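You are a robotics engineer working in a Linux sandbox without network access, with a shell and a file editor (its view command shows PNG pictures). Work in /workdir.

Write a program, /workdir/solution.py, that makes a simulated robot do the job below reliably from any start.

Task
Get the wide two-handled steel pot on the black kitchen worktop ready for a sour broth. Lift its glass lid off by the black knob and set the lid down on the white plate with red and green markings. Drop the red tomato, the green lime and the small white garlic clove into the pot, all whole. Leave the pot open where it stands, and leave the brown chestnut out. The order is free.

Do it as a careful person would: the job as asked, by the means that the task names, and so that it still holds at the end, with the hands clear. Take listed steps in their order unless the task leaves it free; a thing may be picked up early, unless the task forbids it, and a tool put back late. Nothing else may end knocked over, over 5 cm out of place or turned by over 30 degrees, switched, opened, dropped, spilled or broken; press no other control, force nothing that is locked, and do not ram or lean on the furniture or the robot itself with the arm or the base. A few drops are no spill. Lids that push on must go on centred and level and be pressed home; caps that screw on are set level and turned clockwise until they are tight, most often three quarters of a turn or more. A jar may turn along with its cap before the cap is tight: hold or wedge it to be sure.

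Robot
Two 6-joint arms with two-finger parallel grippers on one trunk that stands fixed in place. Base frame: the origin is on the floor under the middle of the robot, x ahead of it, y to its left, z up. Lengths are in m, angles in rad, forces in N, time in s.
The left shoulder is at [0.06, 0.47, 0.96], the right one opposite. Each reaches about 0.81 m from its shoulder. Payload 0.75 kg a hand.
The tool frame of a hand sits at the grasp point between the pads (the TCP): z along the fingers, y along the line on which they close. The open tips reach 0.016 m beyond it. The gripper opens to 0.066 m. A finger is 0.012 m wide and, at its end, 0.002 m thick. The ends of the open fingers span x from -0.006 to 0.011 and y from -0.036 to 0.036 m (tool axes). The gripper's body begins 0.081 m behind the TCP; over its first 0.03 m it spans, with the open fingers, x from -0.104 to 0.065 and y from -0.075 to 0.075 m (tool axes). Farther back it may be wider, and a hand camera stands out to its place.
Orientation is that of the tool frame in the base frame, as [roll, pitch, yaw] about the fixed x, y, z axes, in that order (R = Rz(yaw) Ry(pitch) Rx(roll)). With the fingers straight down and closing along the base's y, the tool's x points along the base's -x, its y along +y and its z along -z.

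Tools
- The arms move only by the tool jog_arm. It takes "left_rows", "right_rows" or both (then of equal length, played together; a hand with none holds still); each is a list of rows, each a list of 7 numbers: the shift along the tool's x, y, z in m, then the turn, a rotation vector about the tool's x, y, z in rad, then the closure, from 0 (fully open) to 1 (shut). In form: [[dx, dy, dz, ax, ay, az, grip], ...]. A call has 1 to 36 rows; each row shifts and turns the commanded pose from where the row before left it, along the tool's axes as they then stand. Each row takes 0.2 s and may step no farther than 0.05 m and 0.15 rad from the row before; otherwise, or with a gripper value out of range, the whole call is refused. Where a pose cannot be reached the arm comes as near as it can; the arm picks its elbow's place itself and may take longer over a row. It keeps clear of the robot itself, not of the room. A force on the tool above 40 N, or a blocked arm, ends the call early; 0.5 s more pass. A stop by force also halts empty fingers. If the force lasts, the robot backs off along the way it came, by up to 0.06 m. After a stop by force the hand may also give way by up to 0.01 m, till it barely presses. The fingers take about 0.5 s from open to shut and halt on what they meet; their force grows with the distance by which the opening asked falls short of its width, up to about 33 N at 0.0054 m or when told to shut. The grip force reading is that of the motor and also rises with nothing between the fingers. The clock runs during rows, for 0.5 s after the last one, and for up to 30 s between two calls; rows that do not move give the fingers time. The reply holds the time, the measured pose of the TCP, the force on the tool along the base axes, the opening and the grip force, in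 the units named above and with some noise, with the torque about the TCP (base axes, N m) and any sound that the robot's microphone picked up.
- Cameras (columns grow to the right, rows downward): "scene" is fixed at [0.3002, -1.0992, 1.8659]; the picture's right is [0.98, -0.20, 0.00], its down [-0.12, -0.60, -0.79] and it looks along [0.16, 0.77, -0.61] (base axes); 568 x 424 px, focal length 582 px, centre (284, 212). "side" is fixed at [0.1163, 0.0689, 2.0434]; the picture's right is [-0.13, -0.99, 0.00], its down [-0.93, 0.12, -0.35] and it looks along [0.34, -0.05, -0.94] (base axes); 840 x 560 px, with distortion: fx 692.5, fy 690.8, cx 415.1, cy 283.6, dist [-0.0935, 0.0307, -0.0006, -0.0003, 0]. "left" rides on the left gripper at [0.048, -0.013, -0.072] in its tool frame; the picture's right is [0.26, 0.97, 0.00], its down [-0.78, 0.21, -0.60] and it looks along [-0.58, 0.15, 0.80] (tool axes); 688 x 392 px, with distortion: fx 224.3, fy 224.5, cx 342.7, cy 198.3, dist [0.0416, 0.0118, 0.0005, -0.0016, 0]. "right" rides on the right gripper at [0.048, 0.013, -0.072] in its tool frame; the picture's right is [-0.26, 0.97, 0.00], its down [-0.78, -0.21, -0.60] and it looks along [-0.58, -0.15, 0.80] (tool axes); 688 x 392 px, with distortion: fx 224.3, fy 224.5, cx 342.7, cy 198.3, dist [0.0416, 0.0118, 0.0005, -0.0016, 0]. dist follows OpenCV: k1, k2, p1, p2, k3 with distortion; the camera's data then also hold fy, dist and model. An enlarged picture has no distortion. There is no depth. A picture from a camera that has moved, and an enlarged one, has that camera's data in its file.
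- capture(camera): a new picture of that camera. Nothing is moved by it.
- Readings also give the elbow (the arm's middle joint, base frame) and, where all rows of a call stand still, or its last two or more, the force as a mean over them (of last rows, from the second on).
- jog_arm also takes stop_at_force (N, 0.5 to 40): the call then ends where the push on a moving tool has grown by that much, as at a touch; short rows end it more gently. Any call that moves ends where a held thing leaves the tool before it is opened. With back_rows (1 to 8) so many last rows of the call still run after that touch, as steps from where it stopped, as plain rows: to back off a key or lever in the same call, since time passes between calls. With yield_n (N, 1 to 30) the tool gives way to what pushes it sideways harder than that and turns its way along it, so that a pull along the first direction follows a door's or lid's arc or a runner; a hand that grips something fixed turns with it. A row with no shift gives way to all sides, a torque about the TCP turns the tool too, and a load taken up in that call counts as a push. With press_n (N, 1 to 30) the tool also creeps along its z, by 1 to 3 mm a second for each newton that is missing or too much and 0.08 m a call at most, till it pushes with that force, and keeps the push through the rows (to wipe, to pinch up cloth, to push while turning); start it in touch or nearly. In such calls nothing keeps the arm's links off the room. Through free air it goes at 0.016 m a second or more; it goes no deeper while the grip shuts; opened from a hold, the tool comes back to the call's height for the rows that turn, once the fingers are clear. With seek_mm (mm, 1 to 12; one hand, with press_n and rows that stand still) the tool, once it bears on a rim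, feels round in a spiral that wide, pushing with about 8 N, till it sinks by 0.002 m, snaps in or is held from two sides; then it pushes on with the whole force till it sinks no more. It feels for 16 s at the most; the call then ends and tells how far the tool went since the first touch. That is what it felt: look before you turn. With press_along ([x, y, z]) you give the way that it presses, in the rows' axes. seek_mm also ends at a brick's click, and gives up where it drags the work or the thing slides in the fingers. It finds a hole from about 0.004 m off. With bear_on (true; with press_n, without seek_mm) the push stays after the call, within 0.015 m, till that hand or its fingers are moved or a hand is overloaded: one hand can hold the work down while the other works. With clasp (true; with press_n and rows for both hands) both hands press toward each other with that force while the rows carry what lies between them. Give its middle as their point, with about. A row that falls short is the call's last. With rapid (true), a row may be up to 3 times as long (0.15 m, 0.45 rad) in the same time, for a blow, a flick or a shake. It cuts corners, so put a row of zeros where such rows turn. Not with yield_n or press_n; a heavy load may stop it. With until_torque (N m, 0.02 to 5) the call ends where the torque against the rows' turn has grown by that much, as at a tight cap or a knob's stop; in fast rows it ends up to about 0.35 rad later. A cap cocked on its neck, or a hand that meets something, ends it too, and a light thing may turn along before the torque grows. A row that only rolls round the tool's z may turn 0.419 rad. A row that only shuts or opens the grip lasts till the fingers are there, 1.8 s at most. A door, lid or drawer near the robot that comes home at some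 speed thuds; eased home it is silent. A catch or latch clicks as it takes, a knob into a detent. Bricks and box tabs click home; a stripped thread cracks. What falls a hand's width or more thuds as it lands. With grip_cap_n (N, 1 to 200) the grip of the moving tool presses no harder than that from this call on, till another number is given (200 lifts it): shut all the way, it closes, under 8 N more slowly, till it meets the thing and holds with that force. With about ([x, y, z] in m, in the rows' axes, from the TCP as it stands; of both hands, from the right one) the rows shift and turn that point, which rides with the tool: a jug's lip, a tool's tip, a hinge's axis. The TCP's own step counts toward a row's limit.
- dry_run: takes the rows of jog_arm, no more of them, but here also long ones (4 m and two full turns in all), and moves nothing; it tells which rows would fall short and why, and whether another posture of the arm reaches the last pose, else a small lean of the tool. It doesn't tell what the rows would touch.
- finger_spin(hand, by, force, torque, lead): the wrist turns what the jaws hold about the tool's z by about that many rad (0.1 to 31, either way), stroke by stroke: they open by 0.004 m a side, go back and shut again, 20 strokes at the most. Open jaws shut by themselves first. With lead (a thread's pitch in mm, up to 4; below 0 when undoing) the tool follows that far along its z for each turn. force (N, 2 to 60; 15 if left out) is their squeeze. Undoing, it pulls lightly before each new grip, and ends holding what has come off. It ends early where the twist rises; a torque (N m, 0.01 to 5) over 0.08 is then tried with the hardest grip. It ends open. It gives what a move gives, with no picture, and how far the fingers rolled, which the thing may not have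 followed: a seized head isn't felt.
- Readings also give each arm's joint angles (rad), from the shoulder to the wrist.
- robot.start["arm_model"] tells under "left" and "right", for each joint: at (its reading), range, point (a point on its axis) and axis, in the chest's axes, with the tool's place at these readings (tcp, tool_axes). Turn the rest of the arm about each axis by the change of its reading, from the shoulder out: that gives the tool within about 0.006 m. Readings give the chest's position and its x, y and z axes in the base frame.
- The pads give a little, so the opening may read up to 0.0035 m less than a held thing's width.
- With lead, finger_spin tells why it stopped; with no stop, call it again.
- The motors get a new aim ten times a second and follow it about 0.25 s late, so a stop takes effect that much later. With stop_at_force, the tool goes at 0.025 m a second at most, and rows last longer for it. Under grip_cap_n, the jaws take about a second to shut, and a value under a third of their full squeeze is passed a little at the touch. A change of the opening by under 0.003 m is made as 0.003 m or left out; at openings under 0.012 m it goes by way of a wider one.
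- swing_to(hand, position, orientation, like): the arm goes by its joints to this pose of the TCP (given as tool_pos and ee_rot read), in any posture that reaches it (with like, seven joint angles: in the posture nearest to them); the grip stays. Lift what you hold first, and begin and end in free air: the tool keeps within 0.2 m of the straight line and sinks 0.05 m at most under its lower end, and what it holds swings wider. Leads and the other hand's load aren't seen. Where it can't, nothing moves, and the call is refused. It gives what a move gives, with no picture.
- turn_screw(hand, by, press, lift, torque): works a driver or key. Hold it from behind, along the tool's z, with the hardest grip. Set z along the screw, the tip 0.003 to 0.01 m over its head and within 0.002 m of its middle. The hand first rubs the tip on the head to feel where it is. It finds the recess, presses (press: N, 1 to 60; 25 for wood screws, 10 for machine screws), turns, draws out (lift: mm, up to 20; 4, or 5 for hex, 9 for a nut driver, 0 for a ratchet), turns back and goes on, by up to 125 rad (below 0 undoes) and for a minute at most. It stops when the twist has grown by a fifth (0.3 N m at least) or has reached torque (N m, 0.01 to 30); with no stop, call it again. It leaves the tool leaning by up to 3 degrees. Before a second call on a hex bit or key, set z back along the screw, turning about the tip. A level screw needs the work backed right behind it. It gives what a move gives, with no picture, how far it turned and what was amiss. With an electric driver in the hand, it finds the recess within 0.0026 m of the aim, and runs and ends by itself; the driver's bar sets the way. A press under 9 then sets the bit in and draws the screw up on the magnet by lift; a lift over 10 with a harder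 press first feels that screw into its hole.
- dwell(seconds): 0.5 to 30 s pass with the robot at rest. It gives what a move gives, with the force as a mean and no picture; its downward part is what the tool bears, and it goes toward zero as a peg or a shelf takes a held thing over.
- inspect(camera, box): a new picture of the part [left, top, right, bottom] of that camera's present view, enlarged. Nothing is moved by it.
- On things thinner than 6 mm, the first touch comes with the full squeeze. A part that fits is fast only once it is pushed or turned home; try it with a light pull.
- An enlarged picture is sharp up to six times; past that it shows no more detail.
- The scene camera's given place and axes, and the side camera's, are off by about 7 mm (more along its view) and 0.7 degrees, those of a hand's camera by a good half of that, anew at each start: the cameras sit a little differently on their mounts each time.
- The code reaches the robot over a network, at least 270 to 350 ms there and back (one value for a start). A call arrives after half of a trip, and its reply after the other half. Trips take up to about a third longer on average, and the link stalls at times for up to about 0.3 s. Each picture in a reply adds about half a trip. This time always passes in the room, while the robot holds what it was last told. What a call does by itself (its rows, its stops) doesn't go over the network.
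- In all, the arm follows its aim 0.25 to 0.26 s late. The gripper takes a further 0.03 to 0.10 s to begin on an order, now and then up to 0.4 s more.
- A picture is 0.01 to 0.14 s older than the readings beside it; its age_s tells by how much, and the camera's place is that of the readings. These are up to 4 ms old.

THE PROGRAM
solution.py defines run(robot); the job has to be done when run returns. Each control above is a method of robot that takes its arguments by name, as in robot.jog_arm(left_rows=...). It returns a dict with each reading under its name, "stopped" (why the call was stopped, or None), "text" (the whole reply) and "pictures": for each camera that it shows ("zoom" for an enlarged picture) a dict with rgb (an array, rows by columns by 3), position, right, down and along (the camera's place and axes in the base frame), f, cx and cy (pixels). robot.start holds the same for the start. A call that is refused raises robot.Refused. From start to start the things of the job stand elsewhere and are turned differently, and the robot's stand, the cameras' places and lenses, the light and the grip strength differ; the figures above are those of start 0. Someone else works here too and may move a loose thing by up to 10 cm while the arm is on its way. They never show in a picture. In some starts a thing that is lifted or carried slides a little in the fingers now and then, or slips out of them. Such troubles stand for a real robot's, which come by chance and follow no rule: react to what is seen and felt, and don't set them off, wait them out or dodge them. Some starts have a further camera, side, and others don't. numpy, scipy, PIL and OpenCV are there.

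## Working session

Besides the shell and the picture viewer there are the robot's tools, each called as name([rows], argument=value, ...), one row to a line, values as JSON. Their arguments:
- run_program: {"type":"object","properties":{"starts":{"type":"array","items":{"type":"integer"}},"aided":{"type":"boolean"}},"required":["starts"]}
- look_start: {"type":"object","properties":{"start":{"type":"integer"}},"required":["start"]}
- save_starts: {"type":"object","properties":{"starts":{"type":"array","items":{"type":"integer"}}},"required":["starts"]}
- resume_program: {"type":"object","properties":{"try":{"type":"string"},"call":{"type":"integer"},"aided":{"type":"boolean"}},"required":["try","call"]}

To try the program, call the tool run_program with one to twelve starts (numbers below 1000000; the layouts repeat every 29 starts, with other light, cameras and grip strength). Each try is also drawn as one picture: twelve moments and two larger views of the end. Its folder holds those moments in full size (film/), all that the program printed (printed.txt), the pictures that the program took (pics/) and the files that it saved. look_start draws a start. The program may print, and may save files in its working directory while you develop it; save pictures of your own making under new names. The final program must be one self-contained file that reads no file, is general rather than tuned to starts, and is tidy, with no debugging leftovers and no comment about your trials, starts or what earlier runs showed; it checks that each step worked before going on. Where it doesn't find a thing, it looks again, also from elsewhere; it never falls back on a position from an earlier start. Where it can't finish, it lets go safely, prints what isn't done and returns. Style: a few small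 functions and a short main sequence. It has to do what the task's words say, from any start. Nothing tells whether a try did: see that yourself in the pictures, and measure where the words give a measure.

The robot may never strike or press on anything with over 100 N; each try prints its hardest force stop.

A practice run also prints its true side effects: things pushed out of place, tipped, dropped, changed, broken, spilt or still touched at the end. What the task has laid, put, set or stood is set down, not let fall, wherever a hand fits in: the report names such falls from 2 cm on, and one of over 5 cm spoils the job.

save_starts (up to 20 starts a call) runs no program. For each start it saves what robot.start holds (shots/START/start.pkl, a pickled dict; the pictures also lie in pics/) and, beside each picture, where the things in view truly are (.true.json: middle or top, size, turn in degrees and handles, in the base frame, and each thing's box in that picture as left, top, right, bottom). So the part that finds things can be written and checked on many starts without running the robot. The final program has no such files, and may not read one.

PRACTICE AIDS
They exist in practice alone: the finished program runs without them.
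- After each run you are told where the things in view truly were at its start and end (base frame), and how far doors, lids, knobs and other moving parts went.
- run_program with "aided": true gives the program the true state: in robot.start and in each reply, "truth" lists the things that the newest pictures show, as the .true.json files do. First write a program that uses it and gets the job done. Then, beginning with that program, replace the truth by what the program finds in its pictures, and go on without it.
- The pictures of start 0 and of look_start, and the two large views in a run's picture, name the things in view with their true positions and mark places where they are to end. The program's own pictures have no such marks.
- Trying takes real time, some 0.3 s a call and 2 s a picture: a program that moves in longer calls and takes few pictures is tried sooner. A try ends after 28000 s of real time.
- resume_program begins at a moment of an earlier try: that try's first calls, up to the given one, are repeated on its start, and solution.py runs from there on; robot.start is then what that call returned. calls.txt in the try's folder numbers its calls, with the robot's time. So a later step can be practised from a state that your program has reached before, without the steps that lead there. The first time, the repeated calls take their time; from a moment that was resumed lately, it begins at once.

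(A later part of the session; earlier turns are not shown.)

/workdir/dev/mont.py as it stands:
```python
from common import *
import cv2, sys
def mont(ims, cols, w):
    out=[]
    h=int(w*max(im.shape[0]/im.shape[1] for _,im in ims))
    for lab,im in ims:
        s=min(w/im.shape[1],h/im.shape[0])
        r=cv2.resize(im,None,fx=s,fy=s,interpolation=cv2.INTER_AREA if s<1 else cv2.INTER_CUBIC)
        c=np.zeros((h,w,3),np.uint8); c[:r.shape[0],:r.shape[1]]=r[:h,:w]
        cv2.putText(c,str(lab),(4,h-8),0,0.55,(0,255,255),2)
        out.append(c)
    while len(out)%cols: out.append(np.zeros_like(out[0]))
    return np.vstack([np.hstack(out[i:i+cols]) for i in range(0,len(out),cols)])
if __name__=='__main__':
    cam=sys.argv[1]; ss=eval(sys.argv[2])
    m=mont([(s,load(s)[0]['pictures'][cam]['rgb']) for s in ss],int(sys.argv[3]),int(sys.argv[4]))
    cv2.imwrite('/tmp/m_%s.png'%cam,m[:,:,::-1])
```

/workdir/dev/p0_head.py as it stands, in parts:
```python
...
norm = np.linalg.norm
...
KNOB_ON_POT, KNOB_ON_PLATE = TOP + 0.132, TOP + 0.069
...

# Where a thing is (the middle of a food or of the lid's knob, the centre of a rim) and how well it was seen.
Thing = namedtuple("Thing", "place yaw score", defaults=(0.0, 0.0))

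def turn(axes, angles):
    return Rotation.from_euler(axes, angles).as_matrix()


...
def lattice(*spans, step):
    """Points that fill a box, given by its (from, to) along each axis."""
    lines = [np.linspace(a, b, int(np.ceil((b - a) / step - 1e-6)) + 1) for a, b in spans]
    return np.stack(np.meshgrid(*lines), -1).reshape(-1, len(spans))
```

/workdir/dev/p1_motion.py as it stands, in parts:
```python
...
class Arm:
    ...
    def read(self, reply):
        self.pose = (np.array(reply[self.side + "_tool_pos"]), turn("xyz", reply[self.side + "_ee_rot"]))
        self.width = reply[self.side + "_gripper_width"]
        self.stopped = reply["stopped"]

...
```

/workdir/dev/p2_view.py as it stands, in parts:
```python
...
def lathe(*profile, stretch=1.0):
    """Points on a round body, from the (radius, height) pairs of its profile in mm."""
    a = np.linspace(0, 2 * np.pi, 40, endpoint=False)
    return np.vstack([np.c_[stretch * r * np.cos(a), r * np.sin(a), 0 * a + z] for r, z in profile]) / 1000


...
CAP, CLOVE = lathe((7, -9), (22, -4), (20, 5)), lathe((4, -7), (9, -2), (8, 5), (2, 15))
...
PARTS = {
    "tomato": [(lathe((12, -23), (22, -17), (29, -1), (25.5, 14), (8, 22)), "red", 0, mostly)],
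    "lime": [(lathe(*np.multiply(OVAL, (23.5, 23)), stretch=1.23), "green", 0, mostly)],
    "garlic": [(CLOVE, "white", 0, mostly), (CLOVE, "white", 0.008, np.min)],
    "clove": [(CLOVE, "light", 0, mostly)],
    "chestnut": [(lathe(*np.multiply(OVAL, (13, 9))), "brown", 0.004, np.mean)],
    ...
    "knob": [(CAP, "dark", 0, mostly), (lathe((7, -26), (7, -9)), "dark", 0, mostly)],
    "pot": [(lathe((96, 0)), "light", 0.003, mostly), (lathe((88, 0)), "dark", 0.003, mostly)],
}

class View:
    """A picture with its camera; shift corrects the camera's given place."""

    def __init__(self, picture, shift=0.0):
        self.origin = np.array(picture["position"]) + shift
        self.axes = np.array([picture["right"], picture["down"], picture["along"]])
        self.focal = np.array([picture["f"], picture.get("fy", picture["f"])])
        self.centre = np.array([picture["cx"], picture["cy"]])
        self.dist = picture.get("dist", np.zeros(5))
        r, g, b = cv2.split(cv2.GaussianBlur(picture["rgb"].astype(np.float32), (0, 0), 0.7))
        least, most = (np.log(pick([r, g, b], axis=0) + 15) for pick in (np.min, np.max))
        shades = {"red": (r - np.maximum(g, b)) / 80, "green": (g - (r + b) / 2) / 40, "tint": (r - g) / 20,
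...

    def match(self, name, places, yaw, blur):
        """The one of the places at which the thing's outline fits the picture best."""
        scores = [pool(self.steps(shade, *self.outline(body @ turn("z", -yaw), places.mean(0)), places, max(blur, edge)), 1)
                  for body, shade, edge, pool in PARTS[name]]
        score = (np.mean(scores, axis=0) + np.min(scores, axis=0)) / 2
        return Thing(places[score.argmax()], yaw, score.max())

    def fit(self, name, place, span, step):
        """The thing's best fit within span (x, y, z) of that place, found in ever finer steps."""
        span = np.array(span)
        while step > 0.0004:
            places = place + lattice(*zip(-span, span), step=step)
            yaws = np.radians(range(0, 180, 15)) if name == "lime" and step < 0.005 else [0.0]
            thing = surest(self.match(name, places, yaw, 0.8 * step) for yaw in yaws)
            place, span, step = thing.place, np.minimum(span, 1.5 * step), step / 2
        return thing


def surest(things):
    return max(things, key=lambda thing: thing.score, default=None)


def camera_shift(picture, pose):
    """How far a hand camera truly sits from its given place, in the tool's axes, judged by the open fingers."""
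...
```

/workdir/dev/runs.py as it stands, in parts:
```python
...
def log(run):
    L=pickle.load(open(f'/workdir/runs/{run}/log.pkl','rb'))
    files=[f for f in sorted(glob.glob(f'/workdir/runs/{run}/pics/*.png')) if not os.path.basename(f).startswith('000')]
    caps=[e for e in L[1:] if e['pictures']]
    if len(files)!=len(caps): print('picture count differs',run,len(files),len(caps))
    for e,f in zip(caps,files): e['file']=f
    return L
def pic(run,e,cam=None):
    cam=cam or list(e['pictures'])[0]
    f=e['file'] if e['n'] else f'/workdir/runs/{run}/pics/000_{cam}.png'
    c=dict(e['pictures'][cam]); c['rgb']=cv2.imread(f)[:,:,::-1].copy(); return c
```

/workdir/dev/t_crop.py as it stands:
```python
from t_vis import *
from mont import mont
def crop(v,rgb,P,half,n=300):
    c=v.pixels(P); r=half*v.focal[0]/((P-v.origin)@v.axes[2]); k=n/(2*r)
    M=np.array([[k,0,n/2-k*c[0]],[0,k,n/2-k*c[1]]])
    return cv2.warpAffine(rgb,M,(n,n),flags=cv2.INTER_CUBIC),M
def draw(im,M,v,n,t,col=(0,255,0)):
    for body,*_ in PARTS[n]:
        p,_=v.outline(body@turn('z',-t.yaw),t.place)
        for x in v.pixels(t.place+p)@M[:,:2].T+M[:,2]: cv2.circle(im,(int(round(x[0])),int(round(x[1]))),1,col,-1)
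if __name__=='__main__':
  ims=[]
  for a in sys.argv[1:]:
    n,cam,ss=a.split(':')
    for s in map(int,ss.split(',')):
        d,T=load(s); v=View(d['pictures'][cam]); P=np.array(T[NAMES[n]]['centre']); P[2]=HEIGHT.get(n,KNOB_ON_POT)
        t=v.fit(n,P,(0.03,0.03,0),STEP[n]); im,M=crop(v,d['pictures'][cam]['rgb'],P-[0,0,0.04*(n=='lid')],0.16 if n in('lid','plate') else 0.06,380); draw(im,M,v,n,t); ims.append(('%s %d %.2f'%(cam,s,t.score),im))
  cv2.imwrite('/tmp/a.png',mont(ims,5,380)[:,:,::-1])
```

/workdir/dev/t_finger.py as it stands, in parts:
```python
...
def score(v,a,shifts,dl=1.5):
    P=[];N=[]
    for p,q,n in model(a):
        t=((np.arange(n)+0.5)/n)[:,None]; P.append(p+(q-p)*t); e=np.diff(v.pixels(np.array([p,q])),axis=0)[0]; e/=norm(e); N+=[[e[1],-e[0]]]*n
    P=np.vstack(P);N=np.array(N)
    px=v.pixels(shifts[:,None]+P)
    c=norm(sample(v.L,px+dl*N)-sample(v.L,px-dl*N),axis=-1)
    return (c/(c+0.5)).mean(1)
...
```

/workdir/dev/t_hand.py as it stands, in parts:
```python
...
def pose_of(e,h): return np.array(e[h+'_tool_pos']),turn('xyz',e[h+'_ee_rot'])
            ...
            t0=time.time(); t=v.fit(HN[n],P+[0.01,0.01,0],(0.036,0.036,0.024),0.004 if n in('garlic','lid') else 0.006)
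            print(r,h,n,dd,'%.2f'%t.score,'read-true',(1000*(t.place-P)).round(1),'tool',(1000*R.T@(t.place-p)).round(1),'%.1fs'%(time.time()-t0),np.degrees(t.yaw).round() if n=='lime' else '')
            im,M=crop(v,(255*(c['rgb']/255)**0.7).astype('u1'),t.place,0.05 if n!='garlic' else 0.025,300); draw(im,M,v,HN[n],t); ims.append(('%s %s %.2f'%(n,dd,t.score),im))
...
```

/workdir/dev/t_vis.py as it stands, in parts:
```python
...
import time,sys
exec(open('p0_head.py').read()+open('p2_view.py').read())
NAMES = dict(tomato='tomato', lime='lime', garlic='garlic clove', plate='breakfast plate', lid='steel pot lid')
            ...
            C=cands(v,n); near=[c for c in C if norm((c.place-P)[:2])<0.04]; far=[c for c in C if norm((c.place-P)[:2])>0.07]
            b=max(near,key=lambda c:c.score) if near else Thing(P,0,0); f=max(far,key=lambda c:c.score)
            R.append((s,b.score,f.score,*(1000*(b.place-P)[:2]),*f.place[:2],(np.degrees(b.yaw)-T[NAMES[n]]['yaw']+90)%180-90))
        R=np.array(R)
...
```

View /tmp/a.png

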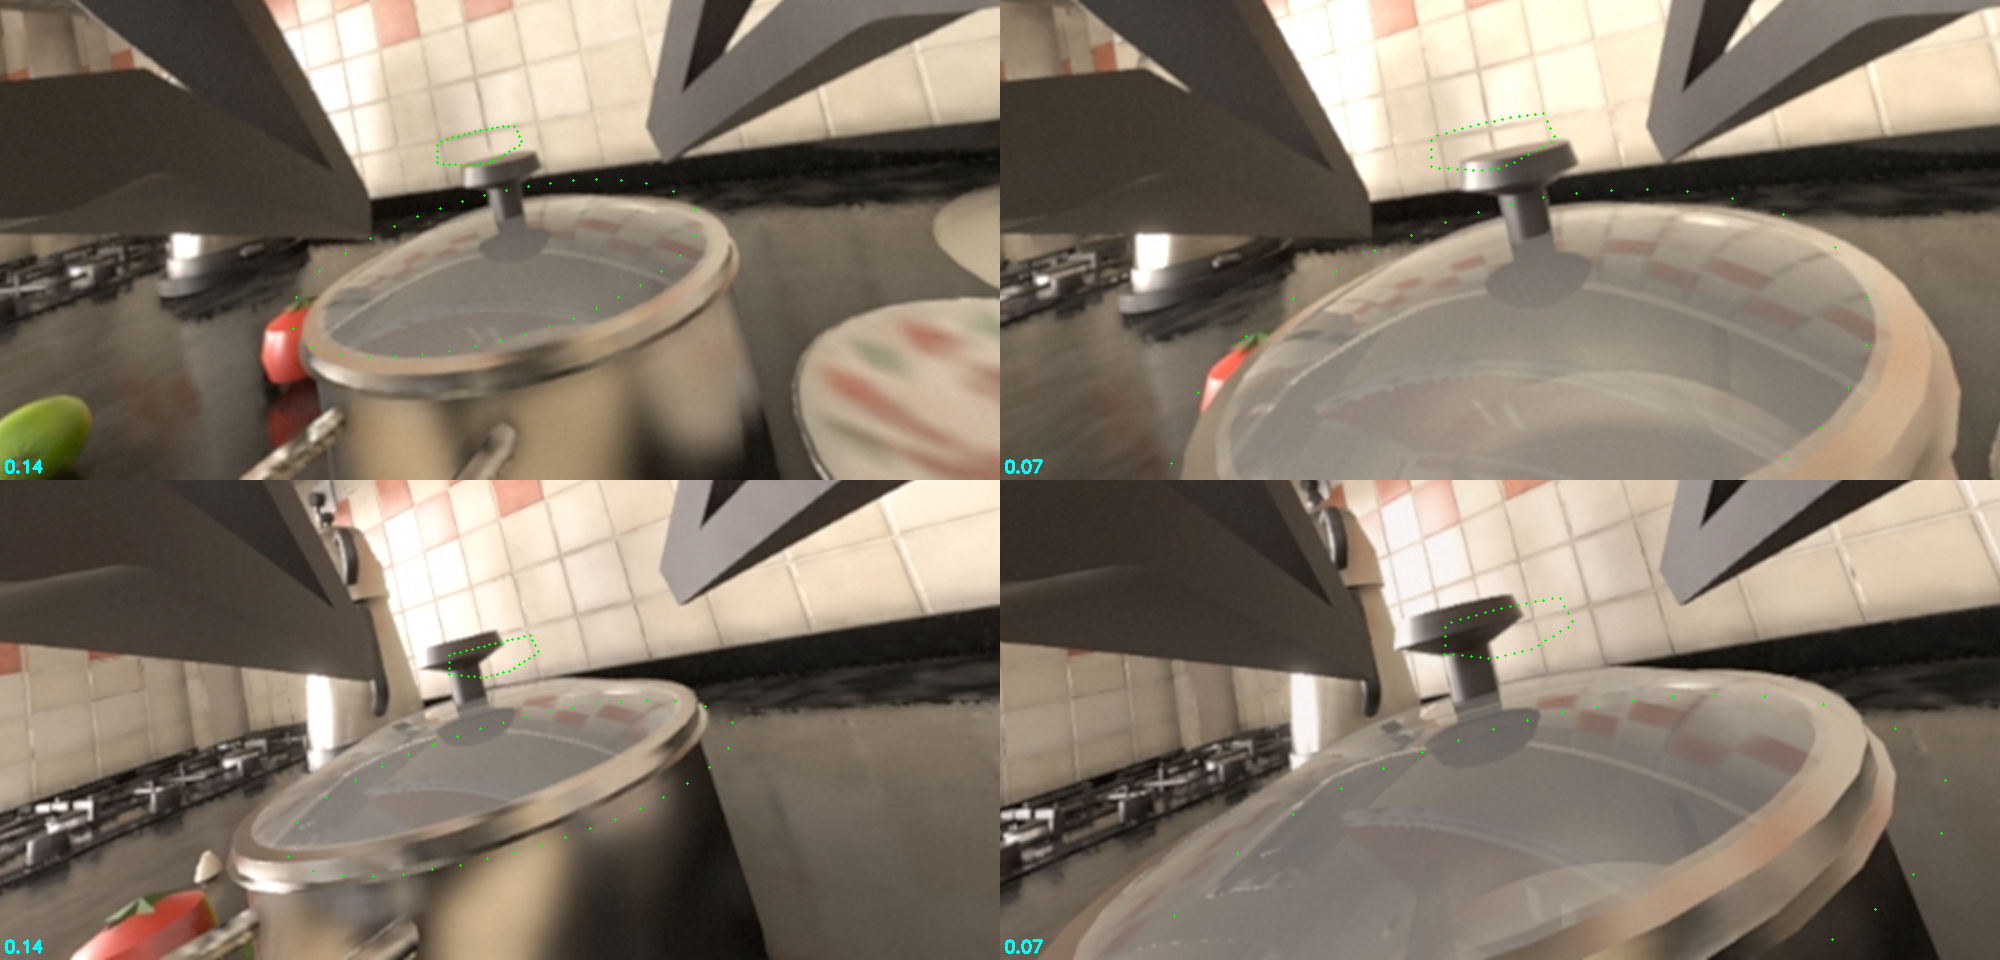

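```bash
cd /workdir/dev; python - <<'E'
s=open('p0_head.py').read()
s=s.replace('''Thing = namedtuple("Thing", "place yaw score", defaults=(0.0, 0.0))''','''Thing = namedtuple("Thing", "place axes score", defaults=(np.eye(3), 0.0))''')
s=s.replace("# Where a thing is (the middle of a food or of the lid's knob, the centre of a rim) and how well it was seen.","# Where a thing is (the middle of a food or of the knob, the centre of a rim), its turn, and how well it was seen.")
open('p0_head.py','w').write(s)
s=open('p2_view.py').read()
s=s.replace('def match(self, name, places, yaw, blur):','def match(self, name, places, axes, blur):').replace('body @ turn("z", -yaw)','body @ axes.T').replace('Thing(places[score.argmax()], yaw,','Thing(places[score.argmax()], axes,')
s=s.replace('''            yaws = np.radians(range(0, 180, 15)) if name == "lime" and step < 0.005 else [0.0]
            thing = surest(self.match(name, places, yaw, 0.8 * step) for yaw in yaws)
''','''            turns = TURNS[name] if name in TURNS and len(places) < 400 else [np.eye(3)]
            thing = surest(self.match(name, places, axes, 0.8 * step) for axes in turns)
''')
s=s.replace('''}


class View''','''}
TURNS = {"lime": turn("z", np.radians(range(0, 180, 15))), "handles": turn("z", np.radians(range(0, 180, 5))),
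         "knob": turn("xy", lattice((-0.1, 0.1), (-0.1, 0.1), step=0.025))}


class View''')
s=s.replace('''    "pot": [''','''    "handles": [(lattice((-0.136, 0.136), (-0.033, 0.033), (-0.015, -0.015), step=0.3), "light", 0.003, mostly)],
    "pot": [''')
open('p2_view.py','w').write(s)
s=open('t_crop.py').read().replace("body@turn('z',-t.yaw)","body@t.axes.T"); open('t_crop.py','w').write(s)
s=open('t_vis.py').read().replace("np.degrees(b.yaw)","np.degrees(np.arctan2(b.axes[1,0],b.axes[0,0]))").replace("Thing(P,0,0)","Thing(P)"); open('t_vis.py','w').write(s)
s=open('t_hand.py').read().replace("np.degrees(t.yaw).round() if n=='lime' else ''","t.axes[:2,2].round(2)"); open('t_hand.py','w').write(s)
E
cat > t_l.py <<'E'
from t_hand import *
def either(steps,axis): return abs(steps).mean(axis)
STEM=lathe((7, -26), (7, -9)); DOME=lathe((97,-51),(96,-44),(80,-38),(55,-31),(25,-27))
V={'knob':[(CAP,'dark',0,mostly),(STEM,'dark',0,mostly)],
 'knob either':[(CAP,'dark',0,either),(STEM,'dark',0,either)],
 'cap+dome':[(CAP,'dark',0,mostly),(DOME,'light',0.0015,mostly)],
 'all':[(CAP,'dark',0,mostly),(STEM,'dark',0,mostly),(DOME,'light',0.0015,mostly)],
 'all either':[(CAP,'dark',0,either),(STEM,'dark',0,either),(DOME,'light',0.0015,either)]}
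ims=[]
for lab,parts in V.items():
  PARTS['knob']=parts; print(lab)
  for r in ('005_start0','005_start18'):
    L=log(r); sh={h:camera_shift(pic(r,L[0],h),pose_of(L[0],h)) for h in ('right',)}; truth={}
    for e in L:
        for t in e.get('truth') or []: truth[t['name']]=t
        if e['tag'] and e['tag'][1]=='lid' and e['tag'][2] in (0.14,0.07,0.03):
            h,n,dd=e['tag']; m=[x for x in L[:e['n']] if h+'_tool_pos' in x][-1]; p,R=pose_of(m,h); c=pic(r,e); v=View(c,R@sh[h])
            P=np.array(truth[NAMES[n]]['centre']); P[2]=KNOB_ON_POT; t0=time.time()
            t=v.fit('knob',P+[0.01,0.01,0],(0.04,0.04,0.028),0.004)
            print('  ',r,dd,'%.2f'%t.score,'range err %.1f'%(1000*(norm(t.place-v.origin)-norm(P-v.origin))),(1000*(t.place-P)).round(1),t.axes[:2,2].round(3),'%.1fs'%(time.time()-t0))
            im=cv2.resize((255*(c['rgb']/255)**0.8).astype('u1'),None,fx=2,fy=2,interpolation=cv2.INTER_CUBIC); M=np.array([[2,0,.5],[0,2,.5]])
            draw(im,M,v,'knob',t)
            if lab=='all': ims.append((dd,im[:480,100:1300][::-1,::-1].copy()))
cv2.imwrite('/tmp/a.png',mont(ims,2,1000)[:,:,::-1])
E
python t_l.py
```

```text
knob
   005_start0 0.14 0.29 range err 49.1 [ 46.5  10.5 -24. ] [-0.05 -0.1 ] 1.7s
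   005_start0 0.07 0.28 range err 32.5 [ 31.5   4.5 -17.5] [0.1  0.05] 1.8s
   005_start0 0.03 0.31 range err 29.4 [ 28.5   3.5 -15.5] [0.025 0.025] 2.5s
   005_start18 0.14 0.44 range err 36.9 [18.  35.5  5. ] [-0.1  -0.05] 1.8s
   005_start18 0.07 0.42 range err 19.4 [ 5.5 23.5  5. ] [0.025 0.05 ] 1.7s
   005_start18 0.03 0.41 range err 12.9 [ 1.  18.5  5. ] [0.   0.05] 1.8s
knob either
   005_start0 0.14 0.41 range err 44.3 [ 42.5   8.  -23. ] [-0.025 -0.075] 1.8s
   005_start0 0.07 0.39 range err 25.8 [ 26.    1.  -15.5] [-0.025 -0.05 ] 1.8s
   005_start0 0.03 0.37 range err 26.2 [ 26.    1.5 -15. ] [0.05  0.025] 1.8s
   005_start18 0.14 0.49 range err 33.7 [15.5 33.5  5. ] [0.   0.05] 1.8s
   005_start18 0.07 0.46 range err 18.7 [ 5. 23.  5.] [0.    0.025] 1.6s
   005_start18 0.03 0.44 range err 10.4 [-1. 17.  5.] [-0.05   0.025] 1.8s
cap+dome
   005_start0 0.14 0.30 range err 49.7 [ 49.5   2.5 -30.5] [-0.05 -0.1 ] 1.7s
   005_start0 0.07 0.26 range err 44.9 [ 44.   8. -16.] [0.1 0. ] 1.8s
   005_start0 0.03 0.21 range err -15.2 [-14.   -9.   -8.5] [-0.05 -0.  ] 1.6s
   005_start18 0.14 0.37 range err 14.6 [ 1. 21.  6.] [-0.05 -0.  ] 2.5s
   005_start18 0.07 0.28 range err 5.6 [-5.5 15.   5. ] [0.   0.05] 2.0s
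   005_start18 0.03 0.25 range err 10.5 [-0.5 16.5  5. ] [0.025 0.05 ] 2.6s
all
   005_start0 0.14 0.27 range err 37.0 [ 36.    5.  -21.5] [ 0.   -0.05] 2.9s
   005_start0 0.07 0.25 range err 43.1 [ 42.   8. -16.] [0.1 0. ] 3.0s
   005_start0 0.03 0.21 range err 30.0 [ 29.    3.5 -16.5] [0. 0.] 3.4s
   005_start18 0.14 0.36 range err 14.2 [ 1.  20.5  6. ] [-0.05 -0.  ] 3.7s
   005_start18 0.07 0.28 range err 9.2 [-2.5 17.   5.5] [0.    0.025] 3.2s
   005_start18 0.03 0.27 range err 16.8 [ 4.5 20.5  5. ] [0.075 0.075] 3.2s
all either
   005_start0 0.14 0.36 range err 5.9 [  6.5  -4.  -14.5] [0.025 0.025] 3.3s
   005_start0 0.07 0.27 range err -3.2 [-1.5 -6.5 -8. ] [0.05  0.025] 3.4s
   005_start0 0.03 0.24 range err 12.9 [ 14.   -3.  -10.5] [0.025 0.   ] 3.4s
   005_start18 0.14 0.42 range err 10.4 [-1.5 17.5  6.5] [-0.025 -0.   ] 2.7s
   005_start18 0.07 0.32 range err 16.6 [ 3.5 21.5  5.5] [0.025 0.05 ] 3.0s
   005_start18 0.03 0.25 range err 31.4 [ 2.5 38.  26. ] [0.1   0.025] 3.4s
```

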